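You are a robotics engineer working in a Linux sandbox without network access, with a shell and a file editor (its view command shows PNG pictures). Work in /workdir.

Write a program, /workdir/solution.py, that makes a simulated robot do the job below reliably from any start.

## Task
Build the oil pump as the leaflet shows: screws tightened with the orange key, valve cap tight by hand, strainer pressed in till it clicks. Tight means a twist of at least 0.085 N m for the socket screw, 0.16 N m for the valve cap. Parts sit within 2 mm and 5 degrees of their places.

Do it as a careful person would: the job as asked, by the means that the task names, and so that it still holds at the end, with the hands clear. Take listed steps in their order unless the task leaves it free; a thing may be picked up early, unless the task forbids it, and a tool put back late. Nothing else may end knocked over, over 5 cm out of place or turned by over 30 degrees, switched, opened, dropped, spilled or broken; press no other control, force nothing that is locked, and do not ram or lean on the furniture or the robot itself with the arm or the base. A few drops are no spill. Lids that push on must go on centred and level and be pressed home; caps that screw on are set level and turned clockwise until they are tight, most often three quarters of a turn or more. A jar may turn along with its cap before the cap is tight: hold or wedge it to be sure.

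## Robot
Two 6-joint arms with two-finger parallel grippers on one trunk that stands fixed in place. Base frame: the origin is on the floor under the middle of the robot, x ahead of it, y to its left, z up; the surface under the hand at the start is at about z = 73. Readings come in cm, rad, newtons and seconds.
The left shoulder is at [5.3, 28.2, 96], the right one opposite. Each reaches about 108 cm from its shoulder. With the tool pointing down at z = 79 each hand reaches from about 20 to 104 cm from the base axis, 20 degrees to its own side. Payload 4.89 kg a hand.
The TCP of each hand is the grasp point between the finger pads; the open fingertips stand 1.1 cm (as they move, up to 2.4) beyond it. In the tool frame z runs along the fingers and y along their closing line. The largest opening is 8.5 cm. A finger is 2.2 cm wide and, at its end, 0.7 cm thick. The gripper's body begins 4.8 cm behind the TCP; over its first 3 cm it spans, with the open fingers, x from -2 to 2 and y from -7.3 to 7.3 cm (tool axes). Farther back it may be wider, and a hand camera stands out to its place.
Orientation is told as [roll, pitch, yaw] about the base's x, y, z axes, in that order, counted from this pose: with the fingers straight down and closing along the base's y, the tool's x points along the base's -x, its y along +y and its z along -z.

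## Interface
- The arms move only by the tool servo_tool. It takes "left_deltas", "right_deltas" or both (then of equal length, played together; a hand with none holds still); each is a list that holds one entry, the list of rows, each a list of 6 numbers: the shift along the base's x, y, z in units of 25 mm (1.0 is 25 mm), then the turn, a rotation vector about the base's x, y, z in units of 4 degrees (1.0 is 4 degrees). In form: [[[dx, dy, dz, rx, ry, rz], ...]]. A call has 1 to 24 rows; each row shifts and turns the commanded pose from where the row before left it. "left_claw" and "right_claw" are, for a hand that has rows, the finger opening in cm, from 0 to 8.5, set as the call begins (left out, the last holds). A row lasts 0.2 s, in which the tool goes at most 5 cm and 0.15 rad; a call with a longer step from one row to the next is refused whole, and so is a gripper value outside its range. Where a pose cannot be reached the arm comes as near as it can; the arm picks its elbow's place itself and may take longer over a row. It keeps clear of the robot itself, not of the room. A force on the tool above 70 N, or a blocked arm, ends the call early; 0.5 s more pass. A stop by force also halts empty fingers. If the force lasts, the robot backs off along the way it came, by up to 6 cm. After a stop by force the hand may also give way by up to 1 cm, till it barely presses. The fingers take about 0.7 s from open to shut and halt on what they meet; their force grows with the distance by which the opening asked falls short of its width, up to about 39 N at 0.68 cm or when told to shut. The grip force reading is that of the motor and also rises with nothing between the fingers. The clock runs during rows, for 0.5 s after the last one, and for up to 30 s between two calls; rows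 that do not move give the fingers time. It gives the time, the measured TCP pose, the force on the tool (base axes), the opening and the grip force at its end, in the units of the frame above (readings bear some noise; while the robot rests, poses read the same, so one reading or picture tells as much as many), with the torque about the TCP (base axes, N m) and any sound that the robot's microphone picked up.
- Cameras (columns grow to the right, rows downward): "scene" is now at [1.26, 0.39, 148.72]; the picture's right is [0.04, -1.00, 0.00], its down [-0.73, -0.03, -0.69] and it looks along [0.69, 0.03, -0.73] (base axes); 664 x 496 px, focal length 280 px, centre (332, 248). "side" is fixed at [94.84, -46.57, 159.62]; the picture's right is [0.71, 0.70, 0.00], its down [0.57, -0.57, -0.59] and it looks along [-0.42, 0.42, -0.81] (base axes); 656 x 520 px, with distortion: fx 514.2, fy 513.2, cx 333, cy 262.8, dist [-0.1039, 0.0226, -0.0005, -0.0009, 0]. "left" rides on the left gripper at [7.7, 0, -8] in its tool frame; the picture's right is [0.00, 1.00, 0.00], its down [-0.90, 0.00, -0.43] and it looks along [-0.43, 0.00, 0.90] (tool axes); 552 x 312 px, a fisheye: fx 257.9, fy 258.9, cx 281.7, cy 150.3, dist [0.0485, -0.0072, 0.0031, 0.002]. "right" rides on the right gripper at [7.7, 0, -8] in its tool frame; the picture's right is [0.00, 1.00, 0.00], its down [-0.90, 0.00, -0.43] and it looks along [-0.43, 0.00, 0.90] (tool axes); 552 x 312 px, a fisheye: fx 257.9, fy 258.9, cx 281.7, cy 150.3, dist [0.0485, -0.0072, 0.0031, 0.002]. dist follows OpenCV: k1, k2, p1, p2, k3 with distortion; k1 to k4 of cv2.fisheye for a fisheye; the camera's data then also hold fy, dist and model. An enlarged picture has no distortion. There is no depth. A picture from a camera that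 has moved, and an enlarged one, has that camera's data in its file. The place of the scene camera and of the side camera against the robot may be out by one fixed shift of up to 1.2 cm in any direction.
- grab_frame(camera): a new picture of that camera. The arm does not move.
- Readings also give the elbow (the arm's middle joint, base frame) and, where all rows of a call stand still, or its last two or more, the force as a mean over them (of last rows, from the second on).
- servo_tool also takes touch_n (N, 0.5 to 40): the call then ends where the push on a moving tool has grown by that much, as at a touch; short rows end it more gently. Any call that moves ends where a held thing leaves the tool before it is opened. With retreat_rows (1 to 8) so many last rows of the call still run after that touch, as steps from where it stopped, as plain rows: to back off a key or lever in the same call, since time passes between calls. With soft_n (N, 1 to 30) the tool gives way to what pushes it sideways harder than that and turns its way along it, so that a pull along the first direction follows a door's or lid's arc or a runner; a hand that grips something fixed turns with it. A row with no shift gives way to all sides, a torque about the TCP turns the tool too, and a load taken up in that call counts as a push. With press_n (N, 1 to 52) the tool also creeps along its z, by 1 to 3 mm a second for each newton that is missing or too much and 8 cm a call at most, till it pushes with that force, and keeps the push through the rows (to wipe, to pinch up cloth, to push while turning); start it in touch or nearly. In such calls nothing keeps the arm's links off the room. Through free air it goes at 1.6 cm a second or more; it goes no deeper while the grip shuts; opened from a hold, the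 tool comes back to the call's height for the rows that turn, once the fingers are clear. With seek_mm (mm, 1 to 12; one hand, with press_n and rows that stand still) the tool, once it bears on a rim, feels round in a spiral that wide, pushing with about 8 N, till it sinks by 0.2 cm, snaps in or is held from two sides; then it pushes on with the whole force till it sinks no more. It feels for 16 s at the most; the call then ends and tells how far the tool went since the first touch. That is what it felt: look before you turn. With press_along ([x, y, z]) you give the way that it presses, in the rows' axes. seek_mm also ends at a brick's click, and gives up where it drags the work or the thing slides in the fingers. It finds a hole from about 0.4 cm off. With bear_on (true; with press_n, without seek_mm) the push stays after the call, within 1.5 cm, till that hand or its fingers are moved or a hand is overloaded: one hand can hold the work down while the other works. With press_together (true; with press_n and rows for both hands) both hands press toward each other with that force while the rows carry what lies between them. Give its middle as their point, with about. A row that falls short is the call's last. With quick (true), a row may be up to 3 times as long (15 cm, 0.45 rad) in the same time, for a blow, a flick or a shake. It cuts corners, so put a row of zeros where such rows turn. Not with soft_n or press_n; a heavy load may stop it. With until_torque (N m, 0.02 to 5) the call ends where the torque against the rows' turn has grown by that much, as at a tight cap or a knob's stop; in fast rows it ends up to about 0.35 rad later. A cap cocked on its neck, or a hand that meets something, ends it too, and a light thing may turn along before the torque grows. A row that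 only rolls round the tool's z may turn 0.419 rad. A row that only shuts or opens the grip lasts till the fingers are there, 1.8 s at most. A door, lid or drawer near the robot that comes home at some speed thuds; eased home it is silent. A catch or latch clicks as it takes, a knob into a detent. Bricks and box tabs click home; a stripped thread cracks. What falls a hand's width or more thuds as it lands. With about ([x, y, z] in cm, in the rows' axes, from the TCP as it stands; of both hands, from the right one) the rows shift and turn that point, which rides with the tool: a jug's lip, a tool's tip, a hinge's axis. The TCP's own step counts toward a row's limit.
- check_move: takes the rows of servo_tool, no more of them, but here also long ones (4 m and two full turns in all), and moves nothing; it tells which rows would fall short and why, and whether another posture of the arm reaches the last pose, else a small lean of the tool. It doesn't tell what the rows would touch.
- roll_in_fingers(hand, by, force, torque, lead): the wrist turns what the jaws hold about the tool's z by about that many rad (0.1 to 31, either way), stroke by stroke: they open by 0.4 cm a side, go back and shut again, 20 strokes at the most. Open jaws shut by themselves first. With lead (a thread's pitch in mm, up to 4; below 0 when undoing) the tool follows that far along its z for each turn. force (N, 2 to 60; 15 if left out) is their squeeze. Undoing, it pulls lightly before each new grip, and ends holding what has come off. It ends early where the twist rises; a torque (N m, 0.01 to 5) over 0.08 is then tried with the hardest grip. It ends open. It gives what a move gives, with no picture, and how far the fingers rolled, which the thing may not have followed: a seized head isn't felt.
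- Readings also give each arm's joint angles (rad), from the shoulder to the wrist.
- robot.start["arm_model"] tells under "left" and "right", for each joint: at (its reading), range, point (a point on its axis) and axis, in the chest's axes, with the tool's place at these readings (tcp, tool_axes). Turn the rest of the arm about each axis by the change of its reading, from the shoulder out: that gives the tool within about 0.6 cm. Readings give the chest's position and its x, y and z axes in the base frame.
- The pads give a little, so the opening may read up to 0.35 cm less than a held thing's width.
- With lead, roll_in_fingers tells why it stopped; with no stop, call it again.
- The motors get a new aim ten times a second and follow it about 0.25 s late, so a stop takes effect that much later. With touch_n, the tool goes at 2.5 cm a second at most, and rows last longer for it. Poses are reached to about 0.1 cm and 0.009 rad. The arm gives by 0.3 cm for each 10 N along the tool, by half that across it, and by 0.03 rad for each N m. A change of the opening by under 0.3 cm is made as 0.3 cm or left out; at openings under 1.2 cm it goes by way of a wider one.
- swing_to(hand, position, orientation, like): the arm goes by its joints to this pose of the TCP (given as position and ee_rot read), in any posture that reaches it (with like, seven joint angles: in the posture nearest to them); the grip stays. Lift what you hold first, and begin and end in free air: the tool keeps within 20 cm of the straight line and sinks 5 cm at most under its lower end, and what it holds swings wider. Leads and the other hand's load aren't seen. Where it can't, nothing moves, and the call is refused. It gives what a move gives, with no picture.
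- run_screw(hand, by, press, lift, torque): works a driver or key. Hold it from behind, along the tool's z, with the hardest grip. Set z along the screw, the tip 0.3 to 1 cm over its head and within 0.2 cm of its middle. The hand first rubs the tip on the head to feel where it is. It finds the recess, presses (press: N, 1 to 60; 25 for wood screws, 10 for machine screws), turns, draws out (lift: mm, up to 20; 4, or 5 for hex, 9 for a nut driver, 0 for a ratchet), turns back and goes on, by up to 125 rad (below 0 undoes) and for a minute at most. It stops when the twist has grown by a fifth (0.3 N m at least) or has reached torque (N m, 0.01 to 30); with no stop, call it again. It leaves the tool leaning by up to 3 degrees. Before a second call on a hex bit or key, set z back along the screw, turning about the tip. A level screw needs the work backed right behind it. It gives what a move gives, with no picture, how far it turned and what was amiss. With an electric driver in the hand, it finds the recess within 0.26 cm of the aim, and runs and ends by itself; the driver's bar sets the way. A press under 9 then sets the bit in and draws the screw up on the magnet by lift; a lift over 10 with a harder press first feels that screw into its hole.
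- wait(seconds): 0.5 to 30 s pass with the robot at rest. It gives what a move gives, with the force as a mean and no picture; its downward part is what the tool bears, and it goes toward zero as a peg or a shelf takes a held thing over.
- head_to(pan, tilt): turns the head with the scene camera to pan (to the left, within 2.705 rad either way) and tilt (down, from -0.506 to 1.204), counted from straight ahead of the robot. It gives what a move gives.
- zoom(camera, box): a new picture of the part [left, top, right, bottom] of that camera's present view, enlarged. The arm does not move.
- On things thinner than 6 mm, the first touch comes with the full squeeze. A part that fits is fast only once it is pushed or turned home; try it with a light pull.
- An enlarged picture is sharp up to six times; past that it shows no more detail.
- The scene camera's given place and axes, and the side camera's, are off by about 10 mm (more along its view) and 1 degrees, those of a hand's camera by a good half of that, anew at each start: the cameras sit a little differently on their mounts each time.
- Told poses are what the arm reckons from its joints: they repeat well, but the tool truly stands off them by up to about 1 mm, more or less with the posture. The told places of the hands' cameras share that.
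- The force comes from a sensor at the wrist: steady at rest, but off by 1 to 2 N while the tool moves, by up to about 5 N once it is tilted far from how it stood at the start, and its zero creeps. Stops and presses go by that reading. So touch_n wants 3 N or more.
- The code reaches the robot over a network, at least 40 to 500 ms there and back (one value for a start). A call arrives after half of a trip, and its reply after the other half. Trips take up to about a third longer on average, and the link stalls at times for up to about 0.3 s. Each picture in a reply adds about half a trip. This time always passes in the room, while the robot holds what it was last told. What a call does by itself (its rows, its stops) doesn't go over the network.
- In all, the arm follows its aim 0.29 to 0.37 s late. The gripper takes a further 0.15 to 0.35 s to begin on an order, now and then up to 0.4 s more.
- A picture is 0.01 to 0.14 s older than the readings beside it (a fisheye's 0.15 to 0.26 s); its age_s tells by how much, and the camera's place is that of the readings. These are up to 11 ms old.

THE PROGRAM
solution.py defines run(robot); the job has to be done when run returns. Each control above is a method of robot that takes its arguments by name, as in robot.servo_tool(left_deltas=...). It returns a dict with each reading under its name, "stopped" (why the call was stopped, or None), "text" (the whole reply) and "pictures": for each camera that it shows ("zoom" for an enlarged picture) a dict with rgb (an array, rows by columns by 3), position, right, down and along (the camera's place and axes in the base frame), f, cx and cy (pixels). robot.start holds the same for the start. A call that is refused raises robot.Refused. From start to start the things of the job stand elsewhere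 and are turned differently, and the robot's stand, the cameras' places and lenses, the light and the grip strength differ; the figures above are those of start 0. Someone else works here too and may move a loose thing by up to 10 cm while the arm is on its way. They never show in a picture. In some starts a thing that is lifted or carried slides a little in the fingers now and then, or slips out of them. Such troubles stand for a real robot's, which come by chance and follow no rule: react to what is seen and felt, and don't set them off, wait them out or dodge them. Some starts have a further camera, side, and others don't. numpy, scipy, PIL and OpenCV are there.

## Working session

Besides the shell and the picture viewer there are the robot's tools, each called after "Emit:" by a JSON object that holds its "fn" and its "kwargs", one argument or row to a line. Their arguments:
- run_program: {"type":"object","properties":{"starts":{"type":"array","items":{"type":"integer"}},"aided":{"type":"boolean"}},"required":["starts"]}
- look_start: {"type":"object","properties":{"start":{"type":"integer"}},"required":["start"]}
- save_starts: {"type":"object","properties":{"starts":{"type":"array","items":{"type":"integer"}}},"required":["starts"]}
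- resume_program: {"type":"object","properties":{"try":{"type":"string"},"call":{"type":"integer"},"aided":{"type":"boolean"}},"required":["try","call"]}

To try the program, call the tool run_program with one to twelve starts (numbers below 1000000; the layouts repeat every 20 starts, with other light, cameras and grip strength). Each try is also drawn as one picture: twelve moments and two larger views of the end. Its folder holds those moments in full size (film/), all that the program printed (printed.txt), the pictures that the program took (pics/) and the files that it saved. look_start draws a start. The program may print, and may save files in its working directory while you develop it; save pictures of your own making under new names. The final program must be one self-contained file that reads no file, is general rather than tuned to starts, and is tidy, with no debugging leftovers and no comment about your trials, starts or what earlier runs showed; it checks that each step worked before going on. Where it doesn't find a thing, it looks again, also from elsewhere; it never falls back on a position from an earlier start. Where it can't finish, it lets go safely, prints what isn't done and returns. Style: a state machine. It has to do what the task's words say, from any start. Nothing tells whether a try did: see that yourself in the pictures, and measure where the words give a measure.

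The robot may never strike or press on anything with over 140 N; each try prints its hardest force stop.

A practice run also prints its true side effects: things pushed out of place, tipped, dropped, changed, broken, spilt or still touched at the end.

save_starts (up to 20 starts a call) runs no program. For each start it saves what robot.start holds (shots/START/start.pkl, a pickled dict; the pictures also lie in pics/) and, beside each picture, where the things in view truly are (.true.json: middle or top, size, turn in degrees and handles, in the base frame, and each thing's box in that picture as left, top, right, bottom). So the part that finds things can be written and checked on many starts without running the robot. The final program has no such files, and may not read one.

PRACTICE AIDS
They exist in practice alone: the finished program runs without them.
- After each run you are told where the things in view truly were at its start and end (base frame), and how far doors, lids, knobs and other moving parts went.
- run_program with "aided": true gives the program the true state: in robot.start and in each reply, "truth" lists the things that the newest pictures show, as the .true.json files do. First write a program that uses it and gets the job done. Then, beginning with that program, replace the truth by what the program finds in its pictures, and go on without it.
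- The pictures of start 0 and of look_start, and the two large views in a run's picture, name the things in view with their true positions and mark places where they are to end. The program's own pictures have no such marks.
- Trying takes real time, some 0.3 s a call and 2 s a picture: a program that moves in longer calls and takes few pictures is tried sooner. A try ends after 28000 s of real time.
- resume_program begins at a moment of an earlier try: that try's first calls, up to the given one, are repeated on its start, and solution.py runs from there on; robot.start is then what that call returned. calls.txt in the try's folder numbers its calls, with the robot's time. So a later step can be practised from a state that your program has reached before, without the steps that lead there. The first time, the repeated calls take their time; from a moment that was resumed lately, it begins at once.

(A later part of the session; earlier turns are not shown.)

```bash
cd /workdir; md5sum solution.py dev/solution_v18.py; wc -l solution.py; ls runs | tail -25; ls runs/018_start114 runs/018_start111
```

```text
f33704b1d8648913100deb776ae7e7b6  solution.py
f33704b1d8648913100deb776ae7e7b6  dev/solution_v18.py
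2541 solution.py
016_start36
016_start41
016_start42
016_start46
016_start77
017_start20
017_start24
017_start27
017_start29
017_start31
017_start32
017_start33
017_start34
017_start35
017_start38
018_start103
018_start104
018_start105
018_start108
018_start110
018_start111
018_start114
018_start115
018_start118
018_start119
runs/018_start111:
calls.txt
film
film.png
pics
printed.txt
solution.py

runs/018_start114:
calls.txt
film
film.png
pics
printed.txt
solution.py
```

```bash
cd /workdir; for d in runs/018_*; do echo "== $d"; cat $d/printed.txt | cut -c1-200 | head -40; done; head -c 1500 runs/018_start114/calls.txt
```

```text
== runs/018_start103
screw 1 tight: the right arm was stopped: stopped in row 10 (right hand): the held thing left the tool; the commanded pose is now the measured one
screw 1 tight: the hands met before the part was between the fingers
screw 1 tight: the hands met before the part was between the fingers
key back in its post: the part is not at its place
screw 2 tight: the screw did not turn on: the bit has found no recess
The pump is built.
== runs/018_start104
long gear: the load has slipped from the left hand
The pump is built.
== runs/018_start105
screw 1: the right arm was stopped: stopped in row 9 (right hand): the held thing left the tool; the commanded pose is now the measured one
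screw 1 tight: the screw did not turn on: the bit has found no recess
The pump is built.
== runs/018_start108
screw 2: the part leaves the other hand no room
screw 2: the hands cannot meet
screw 1 tight: the screw did not turn on: the bit has found no recess
screw 2 tight: the screw did not turn on: the bit has found no recess
valve cap: the load has slipped from the left hand
The pump is built.
== runs/018_start110
looking round: the left camera does not make out the pump
screw 3: the load has slipped from the left hand
screw 3 tight: the screw did not turn on: too slow
screw 3 tight: the screw did not turn on: too slow
key back in its post: the part is not at its place
The pump is built.
== runs/018_start111
short gear: the part is no longer where it was
key back in its post: the part is not at its place
key back in its post: the part is not at its place
key back in its post: the part is not at its place
The pump is built.
== runs/018_start114
screw 3: the part is no longer where it was
screw 3: the part is no longer where it was
screw 2 tight: the screw did not turn on: the bit has found no recess
strainer: the pump is not where it was
strainer: no click was heard
strainer: the pump is not where it was
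The pump is built.
== runs/018_start115
short gear: the part is not at its place
screw 1 tight: the screw did not turn on: the bit has found no recess
screw 1 tight: the screw did not turn on: the bit has found no recess
screw 2 tight: the screw did not turn on: the bit has found no recess
The pump is built.
== runs/018_start118
key back in its post: the right arm was stopped: stopped in row 16 (right hand): the held thing left the tool; the commanded pose is now the measured one
key back in its post: the part is not at its place
The pump is built.
== runs/018_start119
cover: the right arm was stopped: stopped in row 17 (right hand): the held thing left the tool; the commanded pose is now the measured one
cover: the right arm was stopped: stopped in row 4 (right hand): the held thing left the tool; the commanded pose is now the measured one
screw 1: the load has slipped from the left hand
screw 2: the hands cannot meet
screw 2: the right arm was stopped: stopped in row 4 (right hand): the held thing left the tool; the commanded pose is now the measured one
screw 2: the load has slipped from the right hand
key back in its post: the right arm was stopped: stopped in row 15 (right hand): the held thing left the tool; the commanded pose is now the measured one
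key back in its post: the load has slipped from the right hand
key back in its post: the part is not at its place
key back in its post: the part is not at its place
valve cap: the left arm was stopped: stopped in row 7 (left hand): the held thing left the tool; the commanded pose is now the measured one
The pump is built.
1 1.5 s servo_tool
2 1.6 s grab_frame
3 1.6 s grab_frame
4 4.5 s servo_tool
5 7.0 s servo_tool
6 7.1 s zoom
7 9.9 s servo_tool
8 10.0 s zoom
9 12.8 s servo_tool
10 12.8 s zoom
11 15.8 s servo_tool
12 15.8 s zoom
13 18.6 s servo_tool
14 18.7 s zoom
15 20.7 s servo_tool
16 20.8 s zoom
17 26.2 s servo_tool
18 29.6 s servo_tool
19 29.7 s zoom
20 32.5 s servo_tool
21 32.5 s zoom
22 35.3 s servo_tool
23 35.4 s zoom
24 38.2 s servo_tool
25 38.2 s zoom
26 41.0 s servo_tool
27 41.1 s zoom
28 43.1 s servo_tool
29 43.2 s zoom
30 48.5 s servo_tool
31 48.6 s grab_frame
32 48.7 s zoom
33 48.8 s zoom
34 48.9 s zoom
35 48.9 s zoom
36 50.9 s servo_tool
37 51.0 s grab_frame
38 51.1 s zoom
39 51.2 s zoom
40 51.3 s zoom
41 51.4 s zoom
42 54.0 s servo_tool
43 56.6 s servo_tool
44 56.6 s grab_frame
45 56.7 s zoom
46 56.8 s zoom
47 56.9 s zoom
48 57.0 s zoom
49 59.0 s servo_tool
50 59.1 s grab_frame
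51 59.2 s zoom
52 59.2 s zoom
53 59.3 s zoom
54 59.4 s zoom
55 91.5 s servo_tool
56 91.6 s zoom
57 93.2 s servo_tool
58 93.3 s zoom
59 94.9 s servo_tool
60 95.0 s zoom
61 98.3 s servo_tool
62 100.2 s servo_tool
63 100.2 s zoom
64 102.4 s servo_tool
65 104.1 s servo_tool
66 105.6 s servo_tool
67 108.2 s servo_tool
68 111.2 s servo_tool
69 111.3 s zoom
70 111.4 s zoom
71 114.1 s servo_tool
72 114.2 s zoom
73 114.3 s zoom
74 115.4 s servo_tool
75 120.9 s servo_tool
76 123.9 s servo_tool
77 125.0 s servo_tool
78 126.3 s servo_tool
79 128.1 s servo_tool
80 130.4 s servo_tool
81 130.4 s zoom
82 130.5 s zoom
8
```

View /workdir/runs/018_start111/film.png

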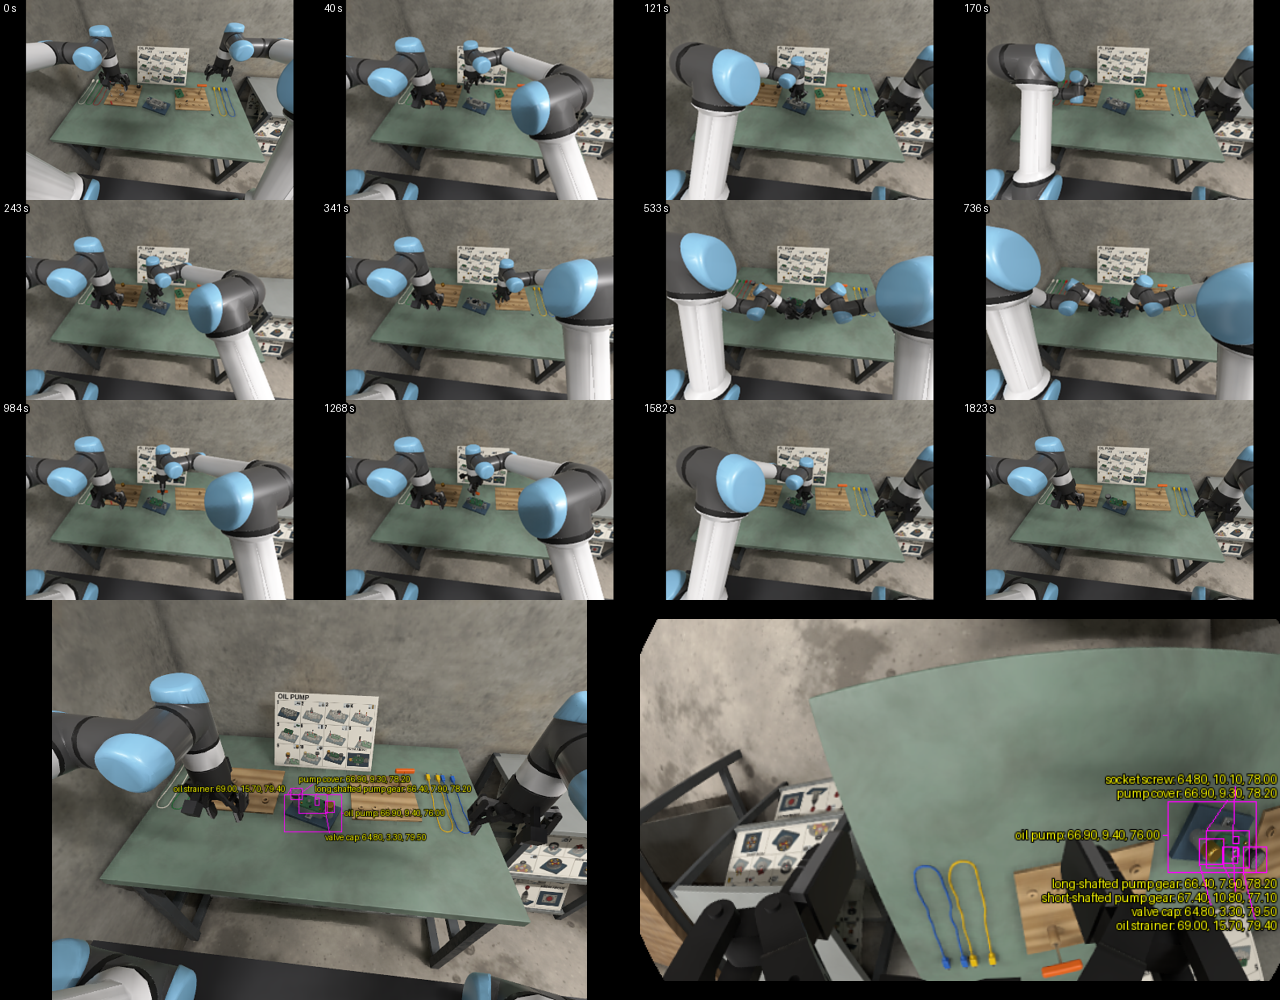

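View /workdir/runs/018_start114/film.png

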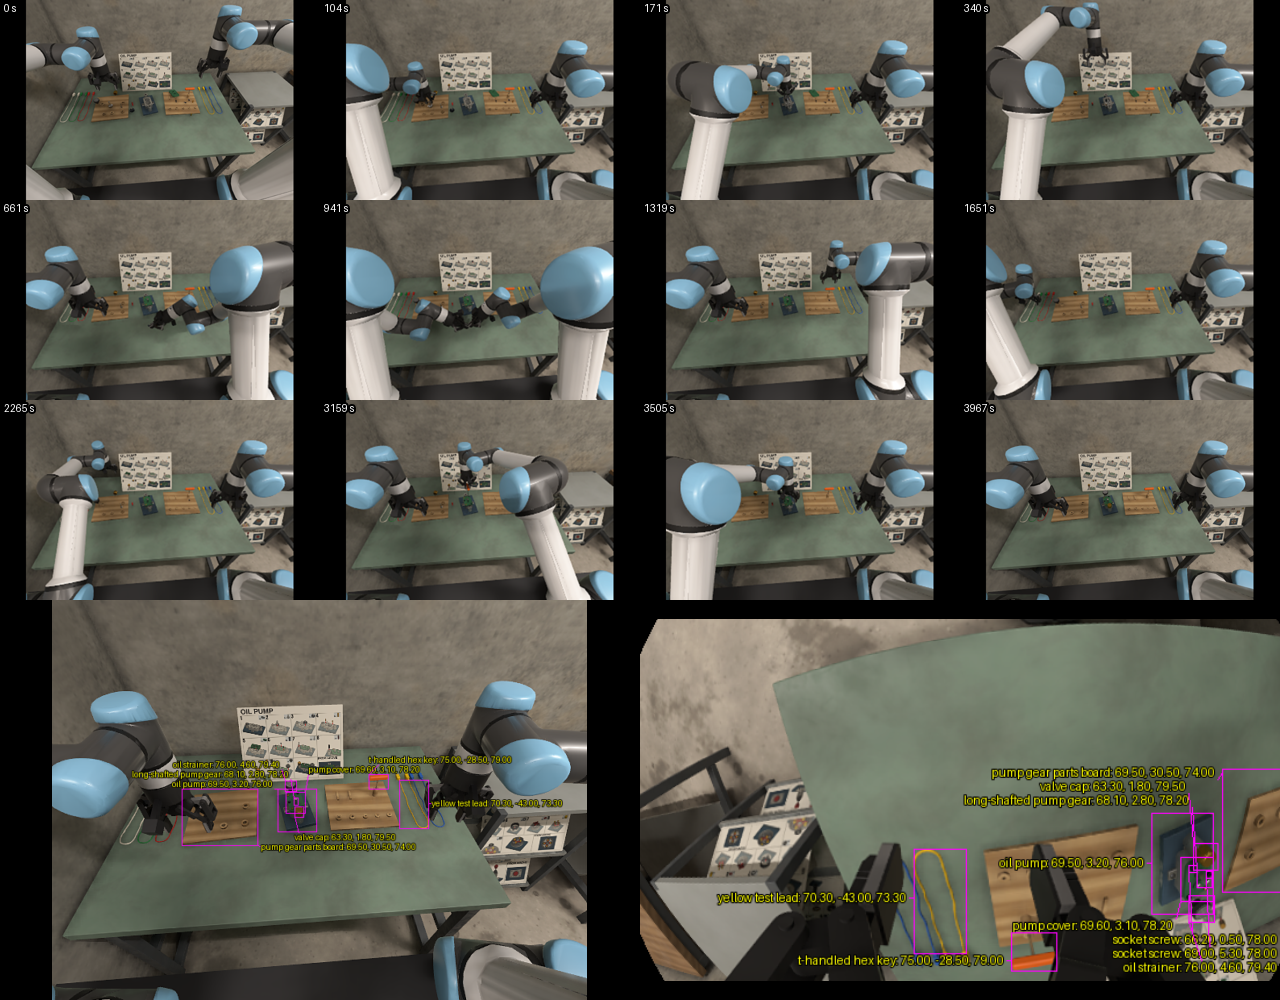

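```bash
cd /workdir; for d in runs/018_*; do echo "== $d $(wc -l < $d/calls.txt)"; grep -E 'run_screw|roll_in|snap|click|thud|crack' $d/calls.txt | cut -c1-190 | head -30; done | head -200
```

```text
== runs/018_start103 882
518 995.2 s run_screw
537 1073.4 s run_screw
546 1127.2 s run_screw
669 1387.5 s run_screw
686 1463.8 s run_screw
695 1537.5 s run_screw
714 1575.3 s run_screw
723 1641.6 s run_screw
732 1711.2 s run_screw
741 1763.0 s run_screw
846 1999.3 s roll_in_fingers
847 2049.8 s roll_in_fingers
== runs/018_start104 698
432 838.1 s run_screw
441 907.1 s run_screw
450 947.9 s run_screw
459 1023.7 s run_screw
468 1089.5 s run_screw
490 1146.0 s run_screw
499 1220.0 s run_screw
518 1306.6 s run_screw
527 1369.4 s run_screw
662 1707.9 s roll_in_fingers
663 1758.1 s roll_in_fingers
== runs/018_start105 666
437 802.9 s run_screw
446 876.2 s run_screw
464 956.4 s run_screw
473 1008.7 s run_screw
482 1075.1 s run_screw
491 1142.0 s run_screw
500 1191.8 s run_screw
509 1265.0 s run_screw
518 1334.9 s run_screw
527 1384.6 s run_screw
630 1599.1 s roll_in_fingers
631 1638.8 s roll_in_fingers
== runs/018_start108 814
482 883.5 s run_screw
491 937.8 s run_screw
508 1007.8 s run_screw
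517 1072.1 s run_screw
526 1143.7 s run_screw
535 1214.5 s run_screw
544 1287.6 s run_screw
561 1318.0 s run_screw
570 1389.2 s run_screw
579 1462.8 s run_screw
635 1585.2 s run_screw
779 1840.4 s roll_in_fingers
780 1888.9 s roll_in_fingers
== runs/018_start110 755
472 823.0 s run_screw
481 893.3 s run_screw
490 949.2 s run_screw
499 1012.1 s run_screw
508 1084.3 s run_screw
517 1150.3 s run_screw
536 1225.5 s run_screw
553 1304.2 s run_screw
562 1370.2 s run_screw
579 1448.8 s run_screw
588 1471.1 s run_screw
720 1720.5 s roll_in_fingers
721 1760.1 s roll_in_fingers
== runs/018_start111 841
491 867.2 s run_screw
500 932.0 s run_screw
522 984.5 s run_screw
554 1084.7 s run_screw
573 1165.2 s run_screw
582 1203.1 s run_screw
591 1268.4 s run_screw
613 1350.8 s run_screw
622 1405.5 s run_screw
805 1733.7 s roll_in_fingers
806 1774.4 s roll_in_fingers
== runs/018_start114 2325
1994 2911.2 s run_screw
2003 2976.2 s run_screw
2012 3016.8 s run_screw
2021 3086.4 s run_screw
2030 3159.2 s run_screw
2048 3233.1 s run_screw
2057 3255.3 s run_screw
2066 3328.7 s run_screw
2075 3394.9 s run_screw
2084 3433.0 s run_screw
2198 3681.2 s roll_in_fingers
2199 3731.4 s roll_in_fingers
== runs/018_start115 785
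454 917.9 s run_screw
463 992.8 s run_screw
491 1058.5 s run_screw
509 1144.2 s run_screw
541 1228.5 s run_screw
550 1300.4 s run_screw
577 1385.8 s run_screw
596 1468.9 s run_screw
605 1513.7 s run_screw
614 1579.5 s run_screw
636 1667.9 s run_screw
645 1720.3 s run_screw
750 1950.3 s roll_in_fingers
751 1999.1 s roll_in_fingers
== runs/018_start118 887
432 790.5 s run_screw
451 868.0 s run_screw
473 922.0 s run_screw
536 1088.8 s run_screw
555 1160.8 s run_screw
564 1222.7 s run_screw
573 1295.0 s run_screw
633 1445.5 s run_screw
642 1509.4 s run_screw
651 1530.9 s run_screw
852 1891.9 s roll_in_fingers
853 1940.1 s roll_in_fingers
== runs/018_start119 1191
636 1113.2 s run_screw
655 1195.1 s run_screw
716 1354.4 s run_screw
725 1423.0 s run_screw
876 1741.7 s run_screw
949 1922.9 s run_screw
958 1988.2 s run_screw
967 2056.8 s run_screw
976 2107.7 s run_screw
1156 2449.3 s roll_in_fingers
1157 2498.8 s roll_in_fingers
```

```bash
cd /workdir; wc -l src/*; cat src/k_job.py
```

```text
   331 src/a_geometry.py
    64 src/b_things.py
   199 src/c_vision.py
   222 src/d_arm.py
   211 src/e_search.py
   389 src/f_bench.py
   157 src/g_grips.py
   209 src/h_finder.py
   175 src/i_hands.py
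   278 src/j_fitter.py
   306 src/k_job.py
  2541 total


# ------------------------------------------------------------- state machine

MOST_SETBACKS = 14
MOST_STATES = 130


class State(enum.Enum):
    CALIBRATE = enum.auto()
    SURVEY = enum.auto()
    BEGIN_STEP = enum.auto()
    FIND = enum.auto()
    PICK = enum.auto()
    LAY_DOWN = enum.auto()
    HAND_OVER = enum.auto()
    MEASURE = enum.auto()
    FIND_BASE = enum.auto()
    OFFER = enum.auto()
    FIT = enum.auto()
    CHECK = enum.auto()
    RECOVER = enum.auto()
    PARK = enum.auto()
    DONE = enum.auto()


class Job:
    """The state machine: each state is a method of its name, which returns the next state."""

    def __init__(self, robot):
        self.bench = Bench(robot)
        self.finder, self.hands, self.fitter = Finder(self.bench), Hands(self.bench), Fitter(self.bench)
        self.todo, self.undone = collections.deque(STEPS), []
        self.step = None
        self.setbacks, self.states = collections.Counter(), collections.Counter()
        self.trouble = None
        self.whole_views = []
        self.sighting = None
        self.tried, self.misses = [], 0
        self.style = Style.TOP
        self.arm = self.bench.left
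        self.measures = 0
        self.felt_home = False
        self.regrips, self.idle_turns = 0, 0
        self.base_found = False
        self.post_seen = False

    def run(self):
        state = State.CALIBRATE
        while state is not State.DONE:
            self.states[self.step] += 1
            try:
                if self.states[self.step] > MOST_STATES and state is not State.PARK:
                    state = self.give_up('it makes no headway')
                else:
                    state = getattr(self, state.name.lower())()
            except Exception as trouble:  # whatever goes wrong, the hands have to end safely
                state = self.after(trouble)

    def after(self, trouble):
        """The state that follows a setback."""
        print(f'{self.step.title if self.step else "looking round"}: {trouble}')
        self.trouble = trouble
        self.setbacks[self.step] += 5 if isinstance(trouble, NotFound) else 1
        if self.setbacks[self.step] > MOST_SETBACKS:
            return self.give_up(trouble)
        if isinstance(trouble, BaseMoved):
            return State.FIND_BASE
        return State.RECOVER if self.step else State.CALIBRATE

    def give_up(self, reason):
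        """Drops the remaining steps, but for putting back the key if it is in hand."""
        print(f'Giving up: {reason}')
        self.undone += [step for step in self.todo if step not in self.undone]
        self.todo.clear()
        if self.arm.load and self.step.way is Way.DRIVE:
            self.undone = [step for step in self.undone if step is not STOW_KEY]
            self.todo.append(STOW_KEY)
            self.step = STOW_KEY
            return State.RECOVER
        return State.PARK

    def end_step(self):
        self.todo.popleft()
        self.tried.clear()
        return State.BEGIN_STEP

    # ---- states

    def calibrate(self):
        bench = self.bench
        bench.things.clear()
        views = bench.overview(back=3 * (self.setbacks[None] % 3))
        bench.place('pump', bench.spot_pump(views))
        bench.chart(views)
        self.whole_views = [view.corrected(bench.calibrate(arm)) for arm, view in zip(bench.arms, views)]
        bench.chart(self.whole_views)
        return State.SURVEY

    def survey(self):
        bench, finder = self.bench, self.finder
        boards = {'cover board': ('cover', 'pin', 'screw'),
                  'gear board': ('long gear', 'short gear', 'plunger', 'spring', 'cap', 'strainer')}
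        close = {}
        for arm, board in zip((bench.right, bench.left), boards):
            wide, close[board] = bench.survey(arm, bench.things[board].middle)
            self.whole_views += wide
        bench.chart(self.whole_views)
        self.whole_views = []
        for board in boards:
            bench.refine_board(board, close[board])
        finder.loose.clear()
        finder.note(KINDS['key'], self.fitter.place(STOW_KEY, STOW_KEY.home))
        for board, names in boards.items():
            finder.take_stock(close.pop(board), names)
        return State.BEGIN_STEP

    def begin_step(self):
        if not self.todo:
            return State.PARK
        self.step = self.todo[0]
        if self.bench.fitted.pop(self.step.title, None):
            del self.bench.things[self.step.title]
            return State.CHECK
        return State.OFFER if self.arm.load else State.FIND

    def find(self):
        self.sighting = None
        self.sighting = self.finder.find(self.step.kind)
        part = self.bench.things[self.sighting.name]
        if part.shape is KEY and not self.post_seen and part.axis[2] > 0.99:
            self.bench.place('post', Body(KEY_POST, pose(rot(heading(part.T) * Z), (*part.T[:2, 3], TABLE_TOP))))
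            self.post_seen = True
        return State.PICK

    def choose_grip(self):
        """The arm and grip for the sighted part; after several misses it is first moved to a free place."""
        bench, step, (name, _, _, clutter) = self.bench, self.step, self.sighting
        styles = [Style.TOP, Style.FLANK, Style.ROUGH]
        if self.misses % 3 == 2:
            styles = [Style.TOP, Style.ROUGH, Style.FLANK]
        for style in styles:
            fixed = style is Style.TOP and step.kind.shape is COVER
            destination = self.fitter.place(step, step.home).T if fixed else None
            for arm in bench.arms_for(bench.things[name].middle):
                fitting = arm if style is Style.TOP else bench.other(arm)
                if style is not Style.ROUGH and not self.fitter.within_reach(fitting, step):
                    continue
                for grip in ranked_grips(bench, arm, name, step.kind, style, clutter, self.tried)[:120]:
                    for option in sorted((grip, grip.flipped()), key=lambda option: abs(arm.spin(option.T))):
                        if feasible(bench, arm, name, option, destination):
                            return arm, option
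        self.finder.postpone(name)
        raise Setback('there is no room to grip the part')

    def pick(self):
        name, _, views, _ = self.sighting
        self.arm, grip = self.choose_grip()
        self.tried.append(grip.T)
        self.misses += 1
        self.hands.take(self.arm, grip, views, self.finder.blockers(grip.body.middle, [name]), wary=self.misses < 4)
        self.finder.forget(name)
        self.sighting, self.style, self.misses, self.measures = None, grip.style, 0, 0
        afresh = self.step.way is Way.MESH and len(self.tried) % 3 == 0
        if grip.style is Style.TOP and self.fitter.entered(self.step, self.arm.held) and not afresh:
            self.fitter.straighten(self.arm)
            return State.FIT
        self.hands.lift(self.arm)
        if grip.style is Style.TOP:
            return State.MEASURE if self.step.way is Way.DRIVE else State.OFFER
        return State.HAND_OVER if grip.style is Style.FLANK else State.LAY_DOWN

    def lay_down(self):
        self.finder.note(self.step.kind, self.hands.lay_down(self.arm))
        self.finder.prefer(self.step.kind)
        return State.FIND

    def hand_over(self):
        giver, taker = self.arm, self.bench.other(self.arm)
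        try:
            self.hands.hand_over(giver, self.step.kind)
        finally:
            if taker.load:
                self.arm, self.style = taker, Style.TOP
        return State.MEASURE if self.step.way is Way.DRIVE else State.OFFER

    def measure(self):
        self.fitter.measure(self.arm, self.step)
        self.measures += 1
        load = self.arm.load
        tilt, (x, _, z) = angle(load.axis, -Z), load.T[:3, 3]
        slide = z - fingertip(self.arm.opening) - self.step.kind.top[1]
        if self.step.way is Way.DRIVE and (tilt > 0.035 or abs(x) > 0.3 or slide > 1.1) and self.regrips < 8:
            self.regrips += 1
            self.todo.appendleft(STOW_KEY)
            self.step = STOW_KEY
        return State.LAY_DOWN if tilt > 0.45 else State.OFFER

    def find_base(self):
        find = self.bench.find_pump if self.step.base == 'pump' else self.bench.find_post
        find(self.bench.other(self.arm))
        self.base_found = True
        return State.OFFER

    def offer(self):
        tolerance = (0.16, 1.0, np.inf)[min(self.measures, 2)]
        if not self.fitter.offer(self.arm, self.step, tolerance, wary=not self.base_found):
            return State.MEASURE
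        self.measures, self.base_found = 0, False
        return State.FIT

    def fit(self):
        arm, step, fitter = self.arm, self.step, self.fitter
        if step.way is Way.DRIVE:
            self.idle_turns += 1
            tight, self.idle_turns = fitter.drive(arm, step), 0
            return self.end_step() if tight else State.OFFER
        clicks = self.bench.link.clicks
        fitter.lower(arm, step)
        if step.push:
            fitter.push(arm, step.push)
        if step.way is Way.SCREW_ON:
            fitter.screw_on(arm, step)
        clicked = step.way is not Way.CLICK or fitter.press_in(arm, step, clicks)
        self.hands.let_go(arm)
        self.felt_home = clicked or fitter.press_on(arm, step, clicks)
        if not self.felt_home:
            self.finder.note(step.kind, fitter.place(step, step.home + 0.3))
            raise Setback('no click was heard')
        return State.CHECK

    def check(self):
        """Looks whether the part is home: with one picture, and in doubt from three sides."""
        arm, step, fitter = self.arm, self.step, self.fitter
        felt_home, self.felt_home = self.felt_home, False
        home = fitter.place(step, step.home)
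        evidence, part = 0.0, None
        if felt_home:
            fitter.look_at_base(arm, step, [home])
            top = apply(home.T, 0.8 * home.shape.high[2] * Z)
            evidence, part = fitter.inspect(step, [arm.close_view(top, home.shape.reach + 1.5)])
        if evidence < 0.4 or not fitter.at_home(step, part):
            evidence, part = fitter.inspect(step, self.bench.close_looks(arm, home, home.shape.reach + 3))
        seen = evidence > (0.2 if felt_home else 0.55)
        if seen and fitter.at_home(step, part) and (felt_home or step.way in (Way.SLIDE, Way.MESH)):
            if step is STOW_KEY:
                self.finder.note(step.kind, home)
            else:
                self.bench.fitted[step.title] = home.at(inv(self.bench.things['pump'].T) @ home.T)
                self.bench.place('pump', self.bench.things['pump'])
            return self.end_step()
        if seen:
            self.finder.note(step.kind, part)
            self.finder.prefer(step.kind)
        else:
            self.finder.lose(step.kind, home.middle)
        raise Setback('the part is not at its place')

    def recover(self):
        """Frees the hands, finds out whether the part is still held, and goes on from there."""
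        bench, arm, step = self.bench, self.arm, self.step
        bench.link.call('wait', seconds=1)
        left_at = None
        for hand in bench.arms:
            if hand.load and (hand is not arm or not hand.holds):
                left_at, hand.load = hand.held, None
                hand.grip(max(hand.opening, 1.5))
        for hand in (bench.other(arm), arm):
            if bench.room(hand, hand.pose) < 1.5 and bench.creep(hand, hand.pose @ shift(z=-3), 12) > 2 and hand.load:
                left_at = self.hands.let_go(hand)
        if left_at:
            if np.hypot(*self.fitter.offset(step, left_at)[:2]) < 1.5 and step.way is not Way.DRIVE:
                return State.CHECK
            self.finder.lose(step.kind, left_at.middle)
        if not arm.load:
            return State.FIND
        if isinstance(self.trouble, NoTurn) and self.idle_turns % 3 == 0:
            setting_in = next(other for other in STEPS if other.at == step.at)
            self.todo.extendleft([setting_in, STOW_KEY])
            return State.BEGIN_STEP
        again = self.setbacks[step] % 3 > 0 and not isinstance(self.trouble, NoWay)
        if self.style is Style.TOP:
            return State.MEASURE if again or arm.load.shape is KEY else State.LAY_DOWN
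        return State.HAND_OVER if self.style is Style.FLANK and again else State.LAY_DOWN

    def park(self):
        """Puts down what is still held, takes the hands clear and tells what is done."""
        bench = self.bench
        for arm in sorted(bench.arms, key=lambda arm: bool(arm.load), reverse=True):
                if bench.room(arm, arm.pose) < 1.5:
                    bench.creep(arm, arm.pose @ shift(z=-4), 12)
                if arm.load and arm.holds:
                    self.hands.lay_down(arm)
                if arm.load:
                    bench.creep(arm, moved(arm.pose, (TABLE_TOP - bench.lowest(arm, arm.pose)) * Z), 4)
                    self.hands.let_go(arm, 8.0)
                bench.rest(arm)
        print('Not done: ' + ', '.join(step.title for step in self.undone) if self.undone else 'The pump is built.')
        return State.DONE


def run(robot):
    Job(robot).run()
```

```bash
cd /workdir; cat mk.sh; cat dev/tail_log.py; cat dev/until.py; cat dev/L.sh; cat dev/ed.py
```

```text
#!/bin/bash
cd /workdir; cat src/*.py > solution.py; for f in "$@"; do cat dev/$f.py >> solution.py; done; python3 -m py_compile solution.py; rm -rf runs/*/pics


# ---- development only
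import resource as _rs, pickle as _pk, time as _time, sys as _sys, traceback as _tb
np.set_printoptions(precision=2,suppress=True,linewidth=170)
_SHOTS=open('shots.pkl','wb'); _T0=_time.time(); _LIMIT=[6000]; _TAG=['']; _LOG=open('log.txt','w'); _N=[0]; _LINK=[None]; _RESUME=[None]; _UNTIL=[None]
def log(*a):
    print('[%d %.0f]'%(_N[0],_LINK[0].readings['clock'] if _LINK[0] else 0),*[('%.2f'%x if isinstance(x,float) else x) for x in a],file=_LOG,flush=True)
def print(*a,**k):
    import builtins
    if 'file' in k: return builtins.print(*a,**k)
    log('PRINT',*a)
    if a[0].startswith(('Not done','The pump is','Giving')): builtins.print(*a)
_pic=Arm.picture
def _picture(self,reply,name):
    p=reply['pictures'][name]
    d={k:v for k,v in p.items() if k!='rgb'}
    d.update(png=cv2.imencode('.jpg',p['rgb'][...,::-1],[cv2.IMWRITE_JPEG_QUALITY,97,cv2.IMWRITE_JPEG_SAMPLING_FACTOR,cv2.IMWRITE_JPEG_SAMPLING_FACTOR_444])[1],tag=_TAG[0],side=self.side,pose=self.pose,opening=self.opening,call=_N[0],white=self.white,
             truth=reply.get('truth'),mount_error=self.mount_error.copy(),clock=self.link.readings['clock'],load=self.load and self.load.T,
             readings={k:v for k,v in self.link.readings.items() if k.startswith(('left_','right_'))})
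    _pk.dump(d,_SHOTS); _SHOTS.flush()
    return _pic(self,reply,name)
Arm.picture=_picture
class _Guard(BaseException): pass
_call=Link.call
_CALLS=open('replies.txt','w')
def _c(self,control,**a):
    _LINK[0]=self
    if _time.time()-_T0>_LIMIT[0] or _rs.getrusage(0).ru_maxrss>420000: raise _Guard('guard')
    r=_call(self,control,**a); _N[0]+=1
    print('---',_N[0],_TAG[0],control,{k:(len(v[0]) if 'deltas' in k else v) for k,v in a.items()},'\n',r['text'],file=_CALLS,flush=True)
    ex=[l for l in r['text'].split('\n') if l.startswith(('heard','turned','fingers rolled','stopped'))or 'amiss' in l]
    if ex or control in('run_screw','roll_in_fingers') or 'press_n' in a:
        s=a.get('hand') or ('left' if 'left_deltas' in a else 'right')
        log('  <',control[:5],s[0],{k:v for k,v in a.items() if k in('touch_n','press_n','seek_mm')} or '',r[s+'_position'],r[s+'_wrist_force'],' / '.join(x.split(';')[0][:90] for x in ex).replace('the force on the tool changed by as much as was asked','touch'))
    return r
Link.call=_c
_SHAPES={k:v for k,v in list(globals().items()) if isinstance(v,Shape)}
def _pack(b):
    n=[k for k,v in _SHAPES.items() if v is b.shape]
    return (n[0] if n else (b.shape.low,b.shape.high)),b.T
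def _unpack(x): return Body(_SHAPES[x[0]] if isinstance(x[0],str) else Shape([Block(*zip(*x[0]))]),x[1])
def _state(j):
    b=j.bench
    return dict(things={k:_pack(v) for k,v in b.things.items()},fitted={k:_pack(v) for k,v in b.fitted.items()},loose={k:v.name for k,v in j.finder.loose.items()},
       arms=[(a.mount_error,a.white,a.load and _pack(a.load),a.load_width,a.told_mount) for a in b.arms],n=_N[0],readings={k:v for k,v in b.link.readings.items() if k not in('pictures','text')},
       todo=[s.title for s in j.todo],arm=j.arm.side,style=j.style.name,post_seen=j.post_seen,tag=_TAG[0])
_SNAPS=open('snaps.pkl','wb')
class _Wrap:
    def __init__(s,r,st): s._r=r; s.start={**r.start,**st}
    def __getattr__(s,n): return getattr(s._r,n)
def _restore(robot,run,call,fake=False):
    f=open(f'/workdir/runs/{run}/snaps.pkl','rb'); start=_pk.load(f); d=None
    with contextlib.suppress(EOFError):
        while d is None or d['n']<call: d=_pk.load(f)
    j=Job(_Wrap(robot,{**(d['readings'] if fake else {}),**start})); b=j.bench; _N[0]=d['n']; _LINK[0]=b.link
    b.things={k:_unpack(v) for k,v in d['things'].items()}; b.fitted={k:_unpack(v) for k,v in d['fitted'].items()}; j.finder.loose={k:KINDS[v] for k,v in d['loose'].items()}; j.finder.serial=itertools.count(100)
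    for a,x in zip(b.arms,d['arms']): a.mount_error,a.white,a.load,a.load_width,a.told_mount=x; a.load=a.load and _unpack(a.load)
    S={s.title:s for s in STEPS}; j.todo=collections.deque(S[t] for t in d['todo']); j.step=j.todo[0] if j.todo else None; j.arm=getattr(b,d['arm']); j.style=Style[d['style']]; j.post_seen=d['post_seen']
    return j,start,d['tag']
def _wrap_state(name):
    f=getattr(Job,name)
    def g(s):
        _TAG[0]=f'{s.step.title if s.step else ""} {name.upper()}'
        if name!='begin_step': log('##',_TAG[0],s.arm.side[0] if s.arm.load else '','cpu %.0f'%_time.process_time())
        elif s.todo and s.todo[0].title==_UNTIL[0]: raise _Guard('until')
        _pk.dump(_state(s),_SNAPS); _SNAPS.flush()
        try: return f(s)
        except Setback: raise
        except Exception: log('BUG',_tb.format_exc()[-900:]); raise
    setattr(Job,name,g)
for _s in State:
    if _s is not State.DONE: _wrap_state(_s.name.lower())
def _b(x): return 'None' if x is None else '%s ax%s'%(x.middle,x.axis)
def _d(a,b,R=np.eye(3)): return '%s %.0fdeg'%((a.T-b.T)[:3,3]@R,np.degrees(angle(a.axis,b.axis)))
def _after(cls,name,show):
    f=getattr(cls,name)
    def g(s,*a,**k):
        pre=show[0](s,*a) if isinstance(show,tuple) else None
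        r=f(s,*a,**k)
        try: log('  '+name,*(show[1](s,r,pre,*a) if isinstance(show,tuple) else show(s,r,*a)))
        except Exception as e: log('  '+name,'log error',repr(e))
        return r
    setattr(cls,name,g)
_after(Bench,'calibrate',lambda s,r,arm:(arm.side,r[:3,3],np.degrees(rotvec(r[:3,:3])),s.things['pump'].T[:3,3],np.degrees(heading(s.things['pump'].T))))
_after(Finder,'take_stock',lambda s,r,v,names:['%s%s'%(n,s.bench.things[n].middle.round(1)) for n,k in s.loose.items() if k.name in names])
_after(Finder,'spot',lambda s,r,k,*a:(k.name,['%.2f'%e for e,_ in r[:6]]))
_after(Finder,'examine',lambda s,r,n:(n,r and r.evidence,_b(s.bench.things[n]),r and len(r.clutter)))
_after(Job,'choose_grip',lambda s,r:(r[0].side,r[1].style.name,'w',r[1].width,'open',r[1].opening,'lean %.0f'%np.degrees(angle(r[1].T[:3,2],-Z)),'worth',float(r[1].worth)))
_after(Hands,'close_on',lambda s,r,arm,g:(arm.side,arm.load_width,'T',arm.load.T[:3,3],arm.load.axis))
_sl=sight_load
def sight_load(h,views,aside):
    e,b=r=_sl(h,views,aside); log('  sight_load','%.2f %s'%(e,b and _d(b,h.load))); return r
_after(Fitter,'measure',lambda s,r,h,st:(h.load.T[:3,3],h.load.axis))
_sb=Fitter.sight_base
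def _sight_base(s,arm,st,bl):
    r=_sb(s,arm,st,bl)
    if not arm.load and s.bench.other(arm).load: log('  watcher sees base',r and (r.T-s.bench.things[st.base].T)[:2,3])
    return r
Fitter.sight_base=_sight_base
_after(Hands,'lay_down',lambda s,r,arm:(_b(r),))
_after(Fitter,'look_at_base',(lambda s,arm,st,*a:s.bench.things[st.base],lambda s,r,pre,arm,st,*a:(r,(s.bench.things[st.base].T-pre.T)[:2,3])))
_after(Fitter,'look_at_load',(lambda s,arm,st:arm.load,lambda s,r,pre,arm,st:(float(r),_d(arm.load,pre))))
_after(Fitter,'sinks',lambda s,r,arm,st:(bool(r),s.offset(st,arm.held)-(0,0,st.rest)))
_after(Bench,'wriggle',lambda s,r,arm:(arm.side,))
_after(Fitter,'inspect',lambda s,r,st,v:(len(v),r[0],r[1] and s.offset(st,r[1])-(0,0,st.home)))
def run(robot):
    try:
        if _RESUME[0]:
            job,start,tag=_restore(robot,*_RESUME[0][:2]); _pk.dump(start,_SNAPS)
            first=_RESUME[0][2] if len(_RESUME[0])>2 else tag.split()[-1]
            job.calibrate=lambda:(delattr(job,'calibrate'),State[first])[1]
        else:
            _pk.dump({k:robot.start[k] for k in('arm_model','pictures')},_SNAPS); job=Job(robot)
        job.run()
    except _Guard as e: log('GUARD',e); print('Not done: guard at',_TAG[0])
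    log('peak MB',_rs.getrusage(0).ru_maxrss//1024,'cpu',_time.process_time(),'wall',_time.time()-_T0)
_UNTIL[0]='pin 1'
L () { awk -v a=$2 -v b=$3 '{n=substr($1,2)+0} n>=a&&n<=b' runs/$(ls runs | grep "_start$1$" | tail -1)/log.txt | sed -E 's/stopped in row [0-9]+ \((left|right) hand\): //; s/ +/ /g; s/; the commanded pose is now the measured one//' | cut -c1-${W:-150}; }
P () { for s in "$@"; do echo "== $s"; L $s 0 9999 | grep "PRINT\|BUG\|GUARD" | sed 's/PRINT //' | cut -c1-110; done; }
def sub(f,old,new):
    p='/workdir/src/'+f.removesuffix('.py')+'.py'; s=open(p).read(); assert s.count(old)==1,(f,old,s.count(old)); open(p,'w').write(s.replace(old,new))
def between(f,a,b,new):
    p='/workdir/src/'+f.removesuffix('.py')+'.py'; s=open(p).read(); i=s.index(a); j=s.index(b,i) if b else len(s); open(p,'w').write(s[:i]+new+s[j:])
```

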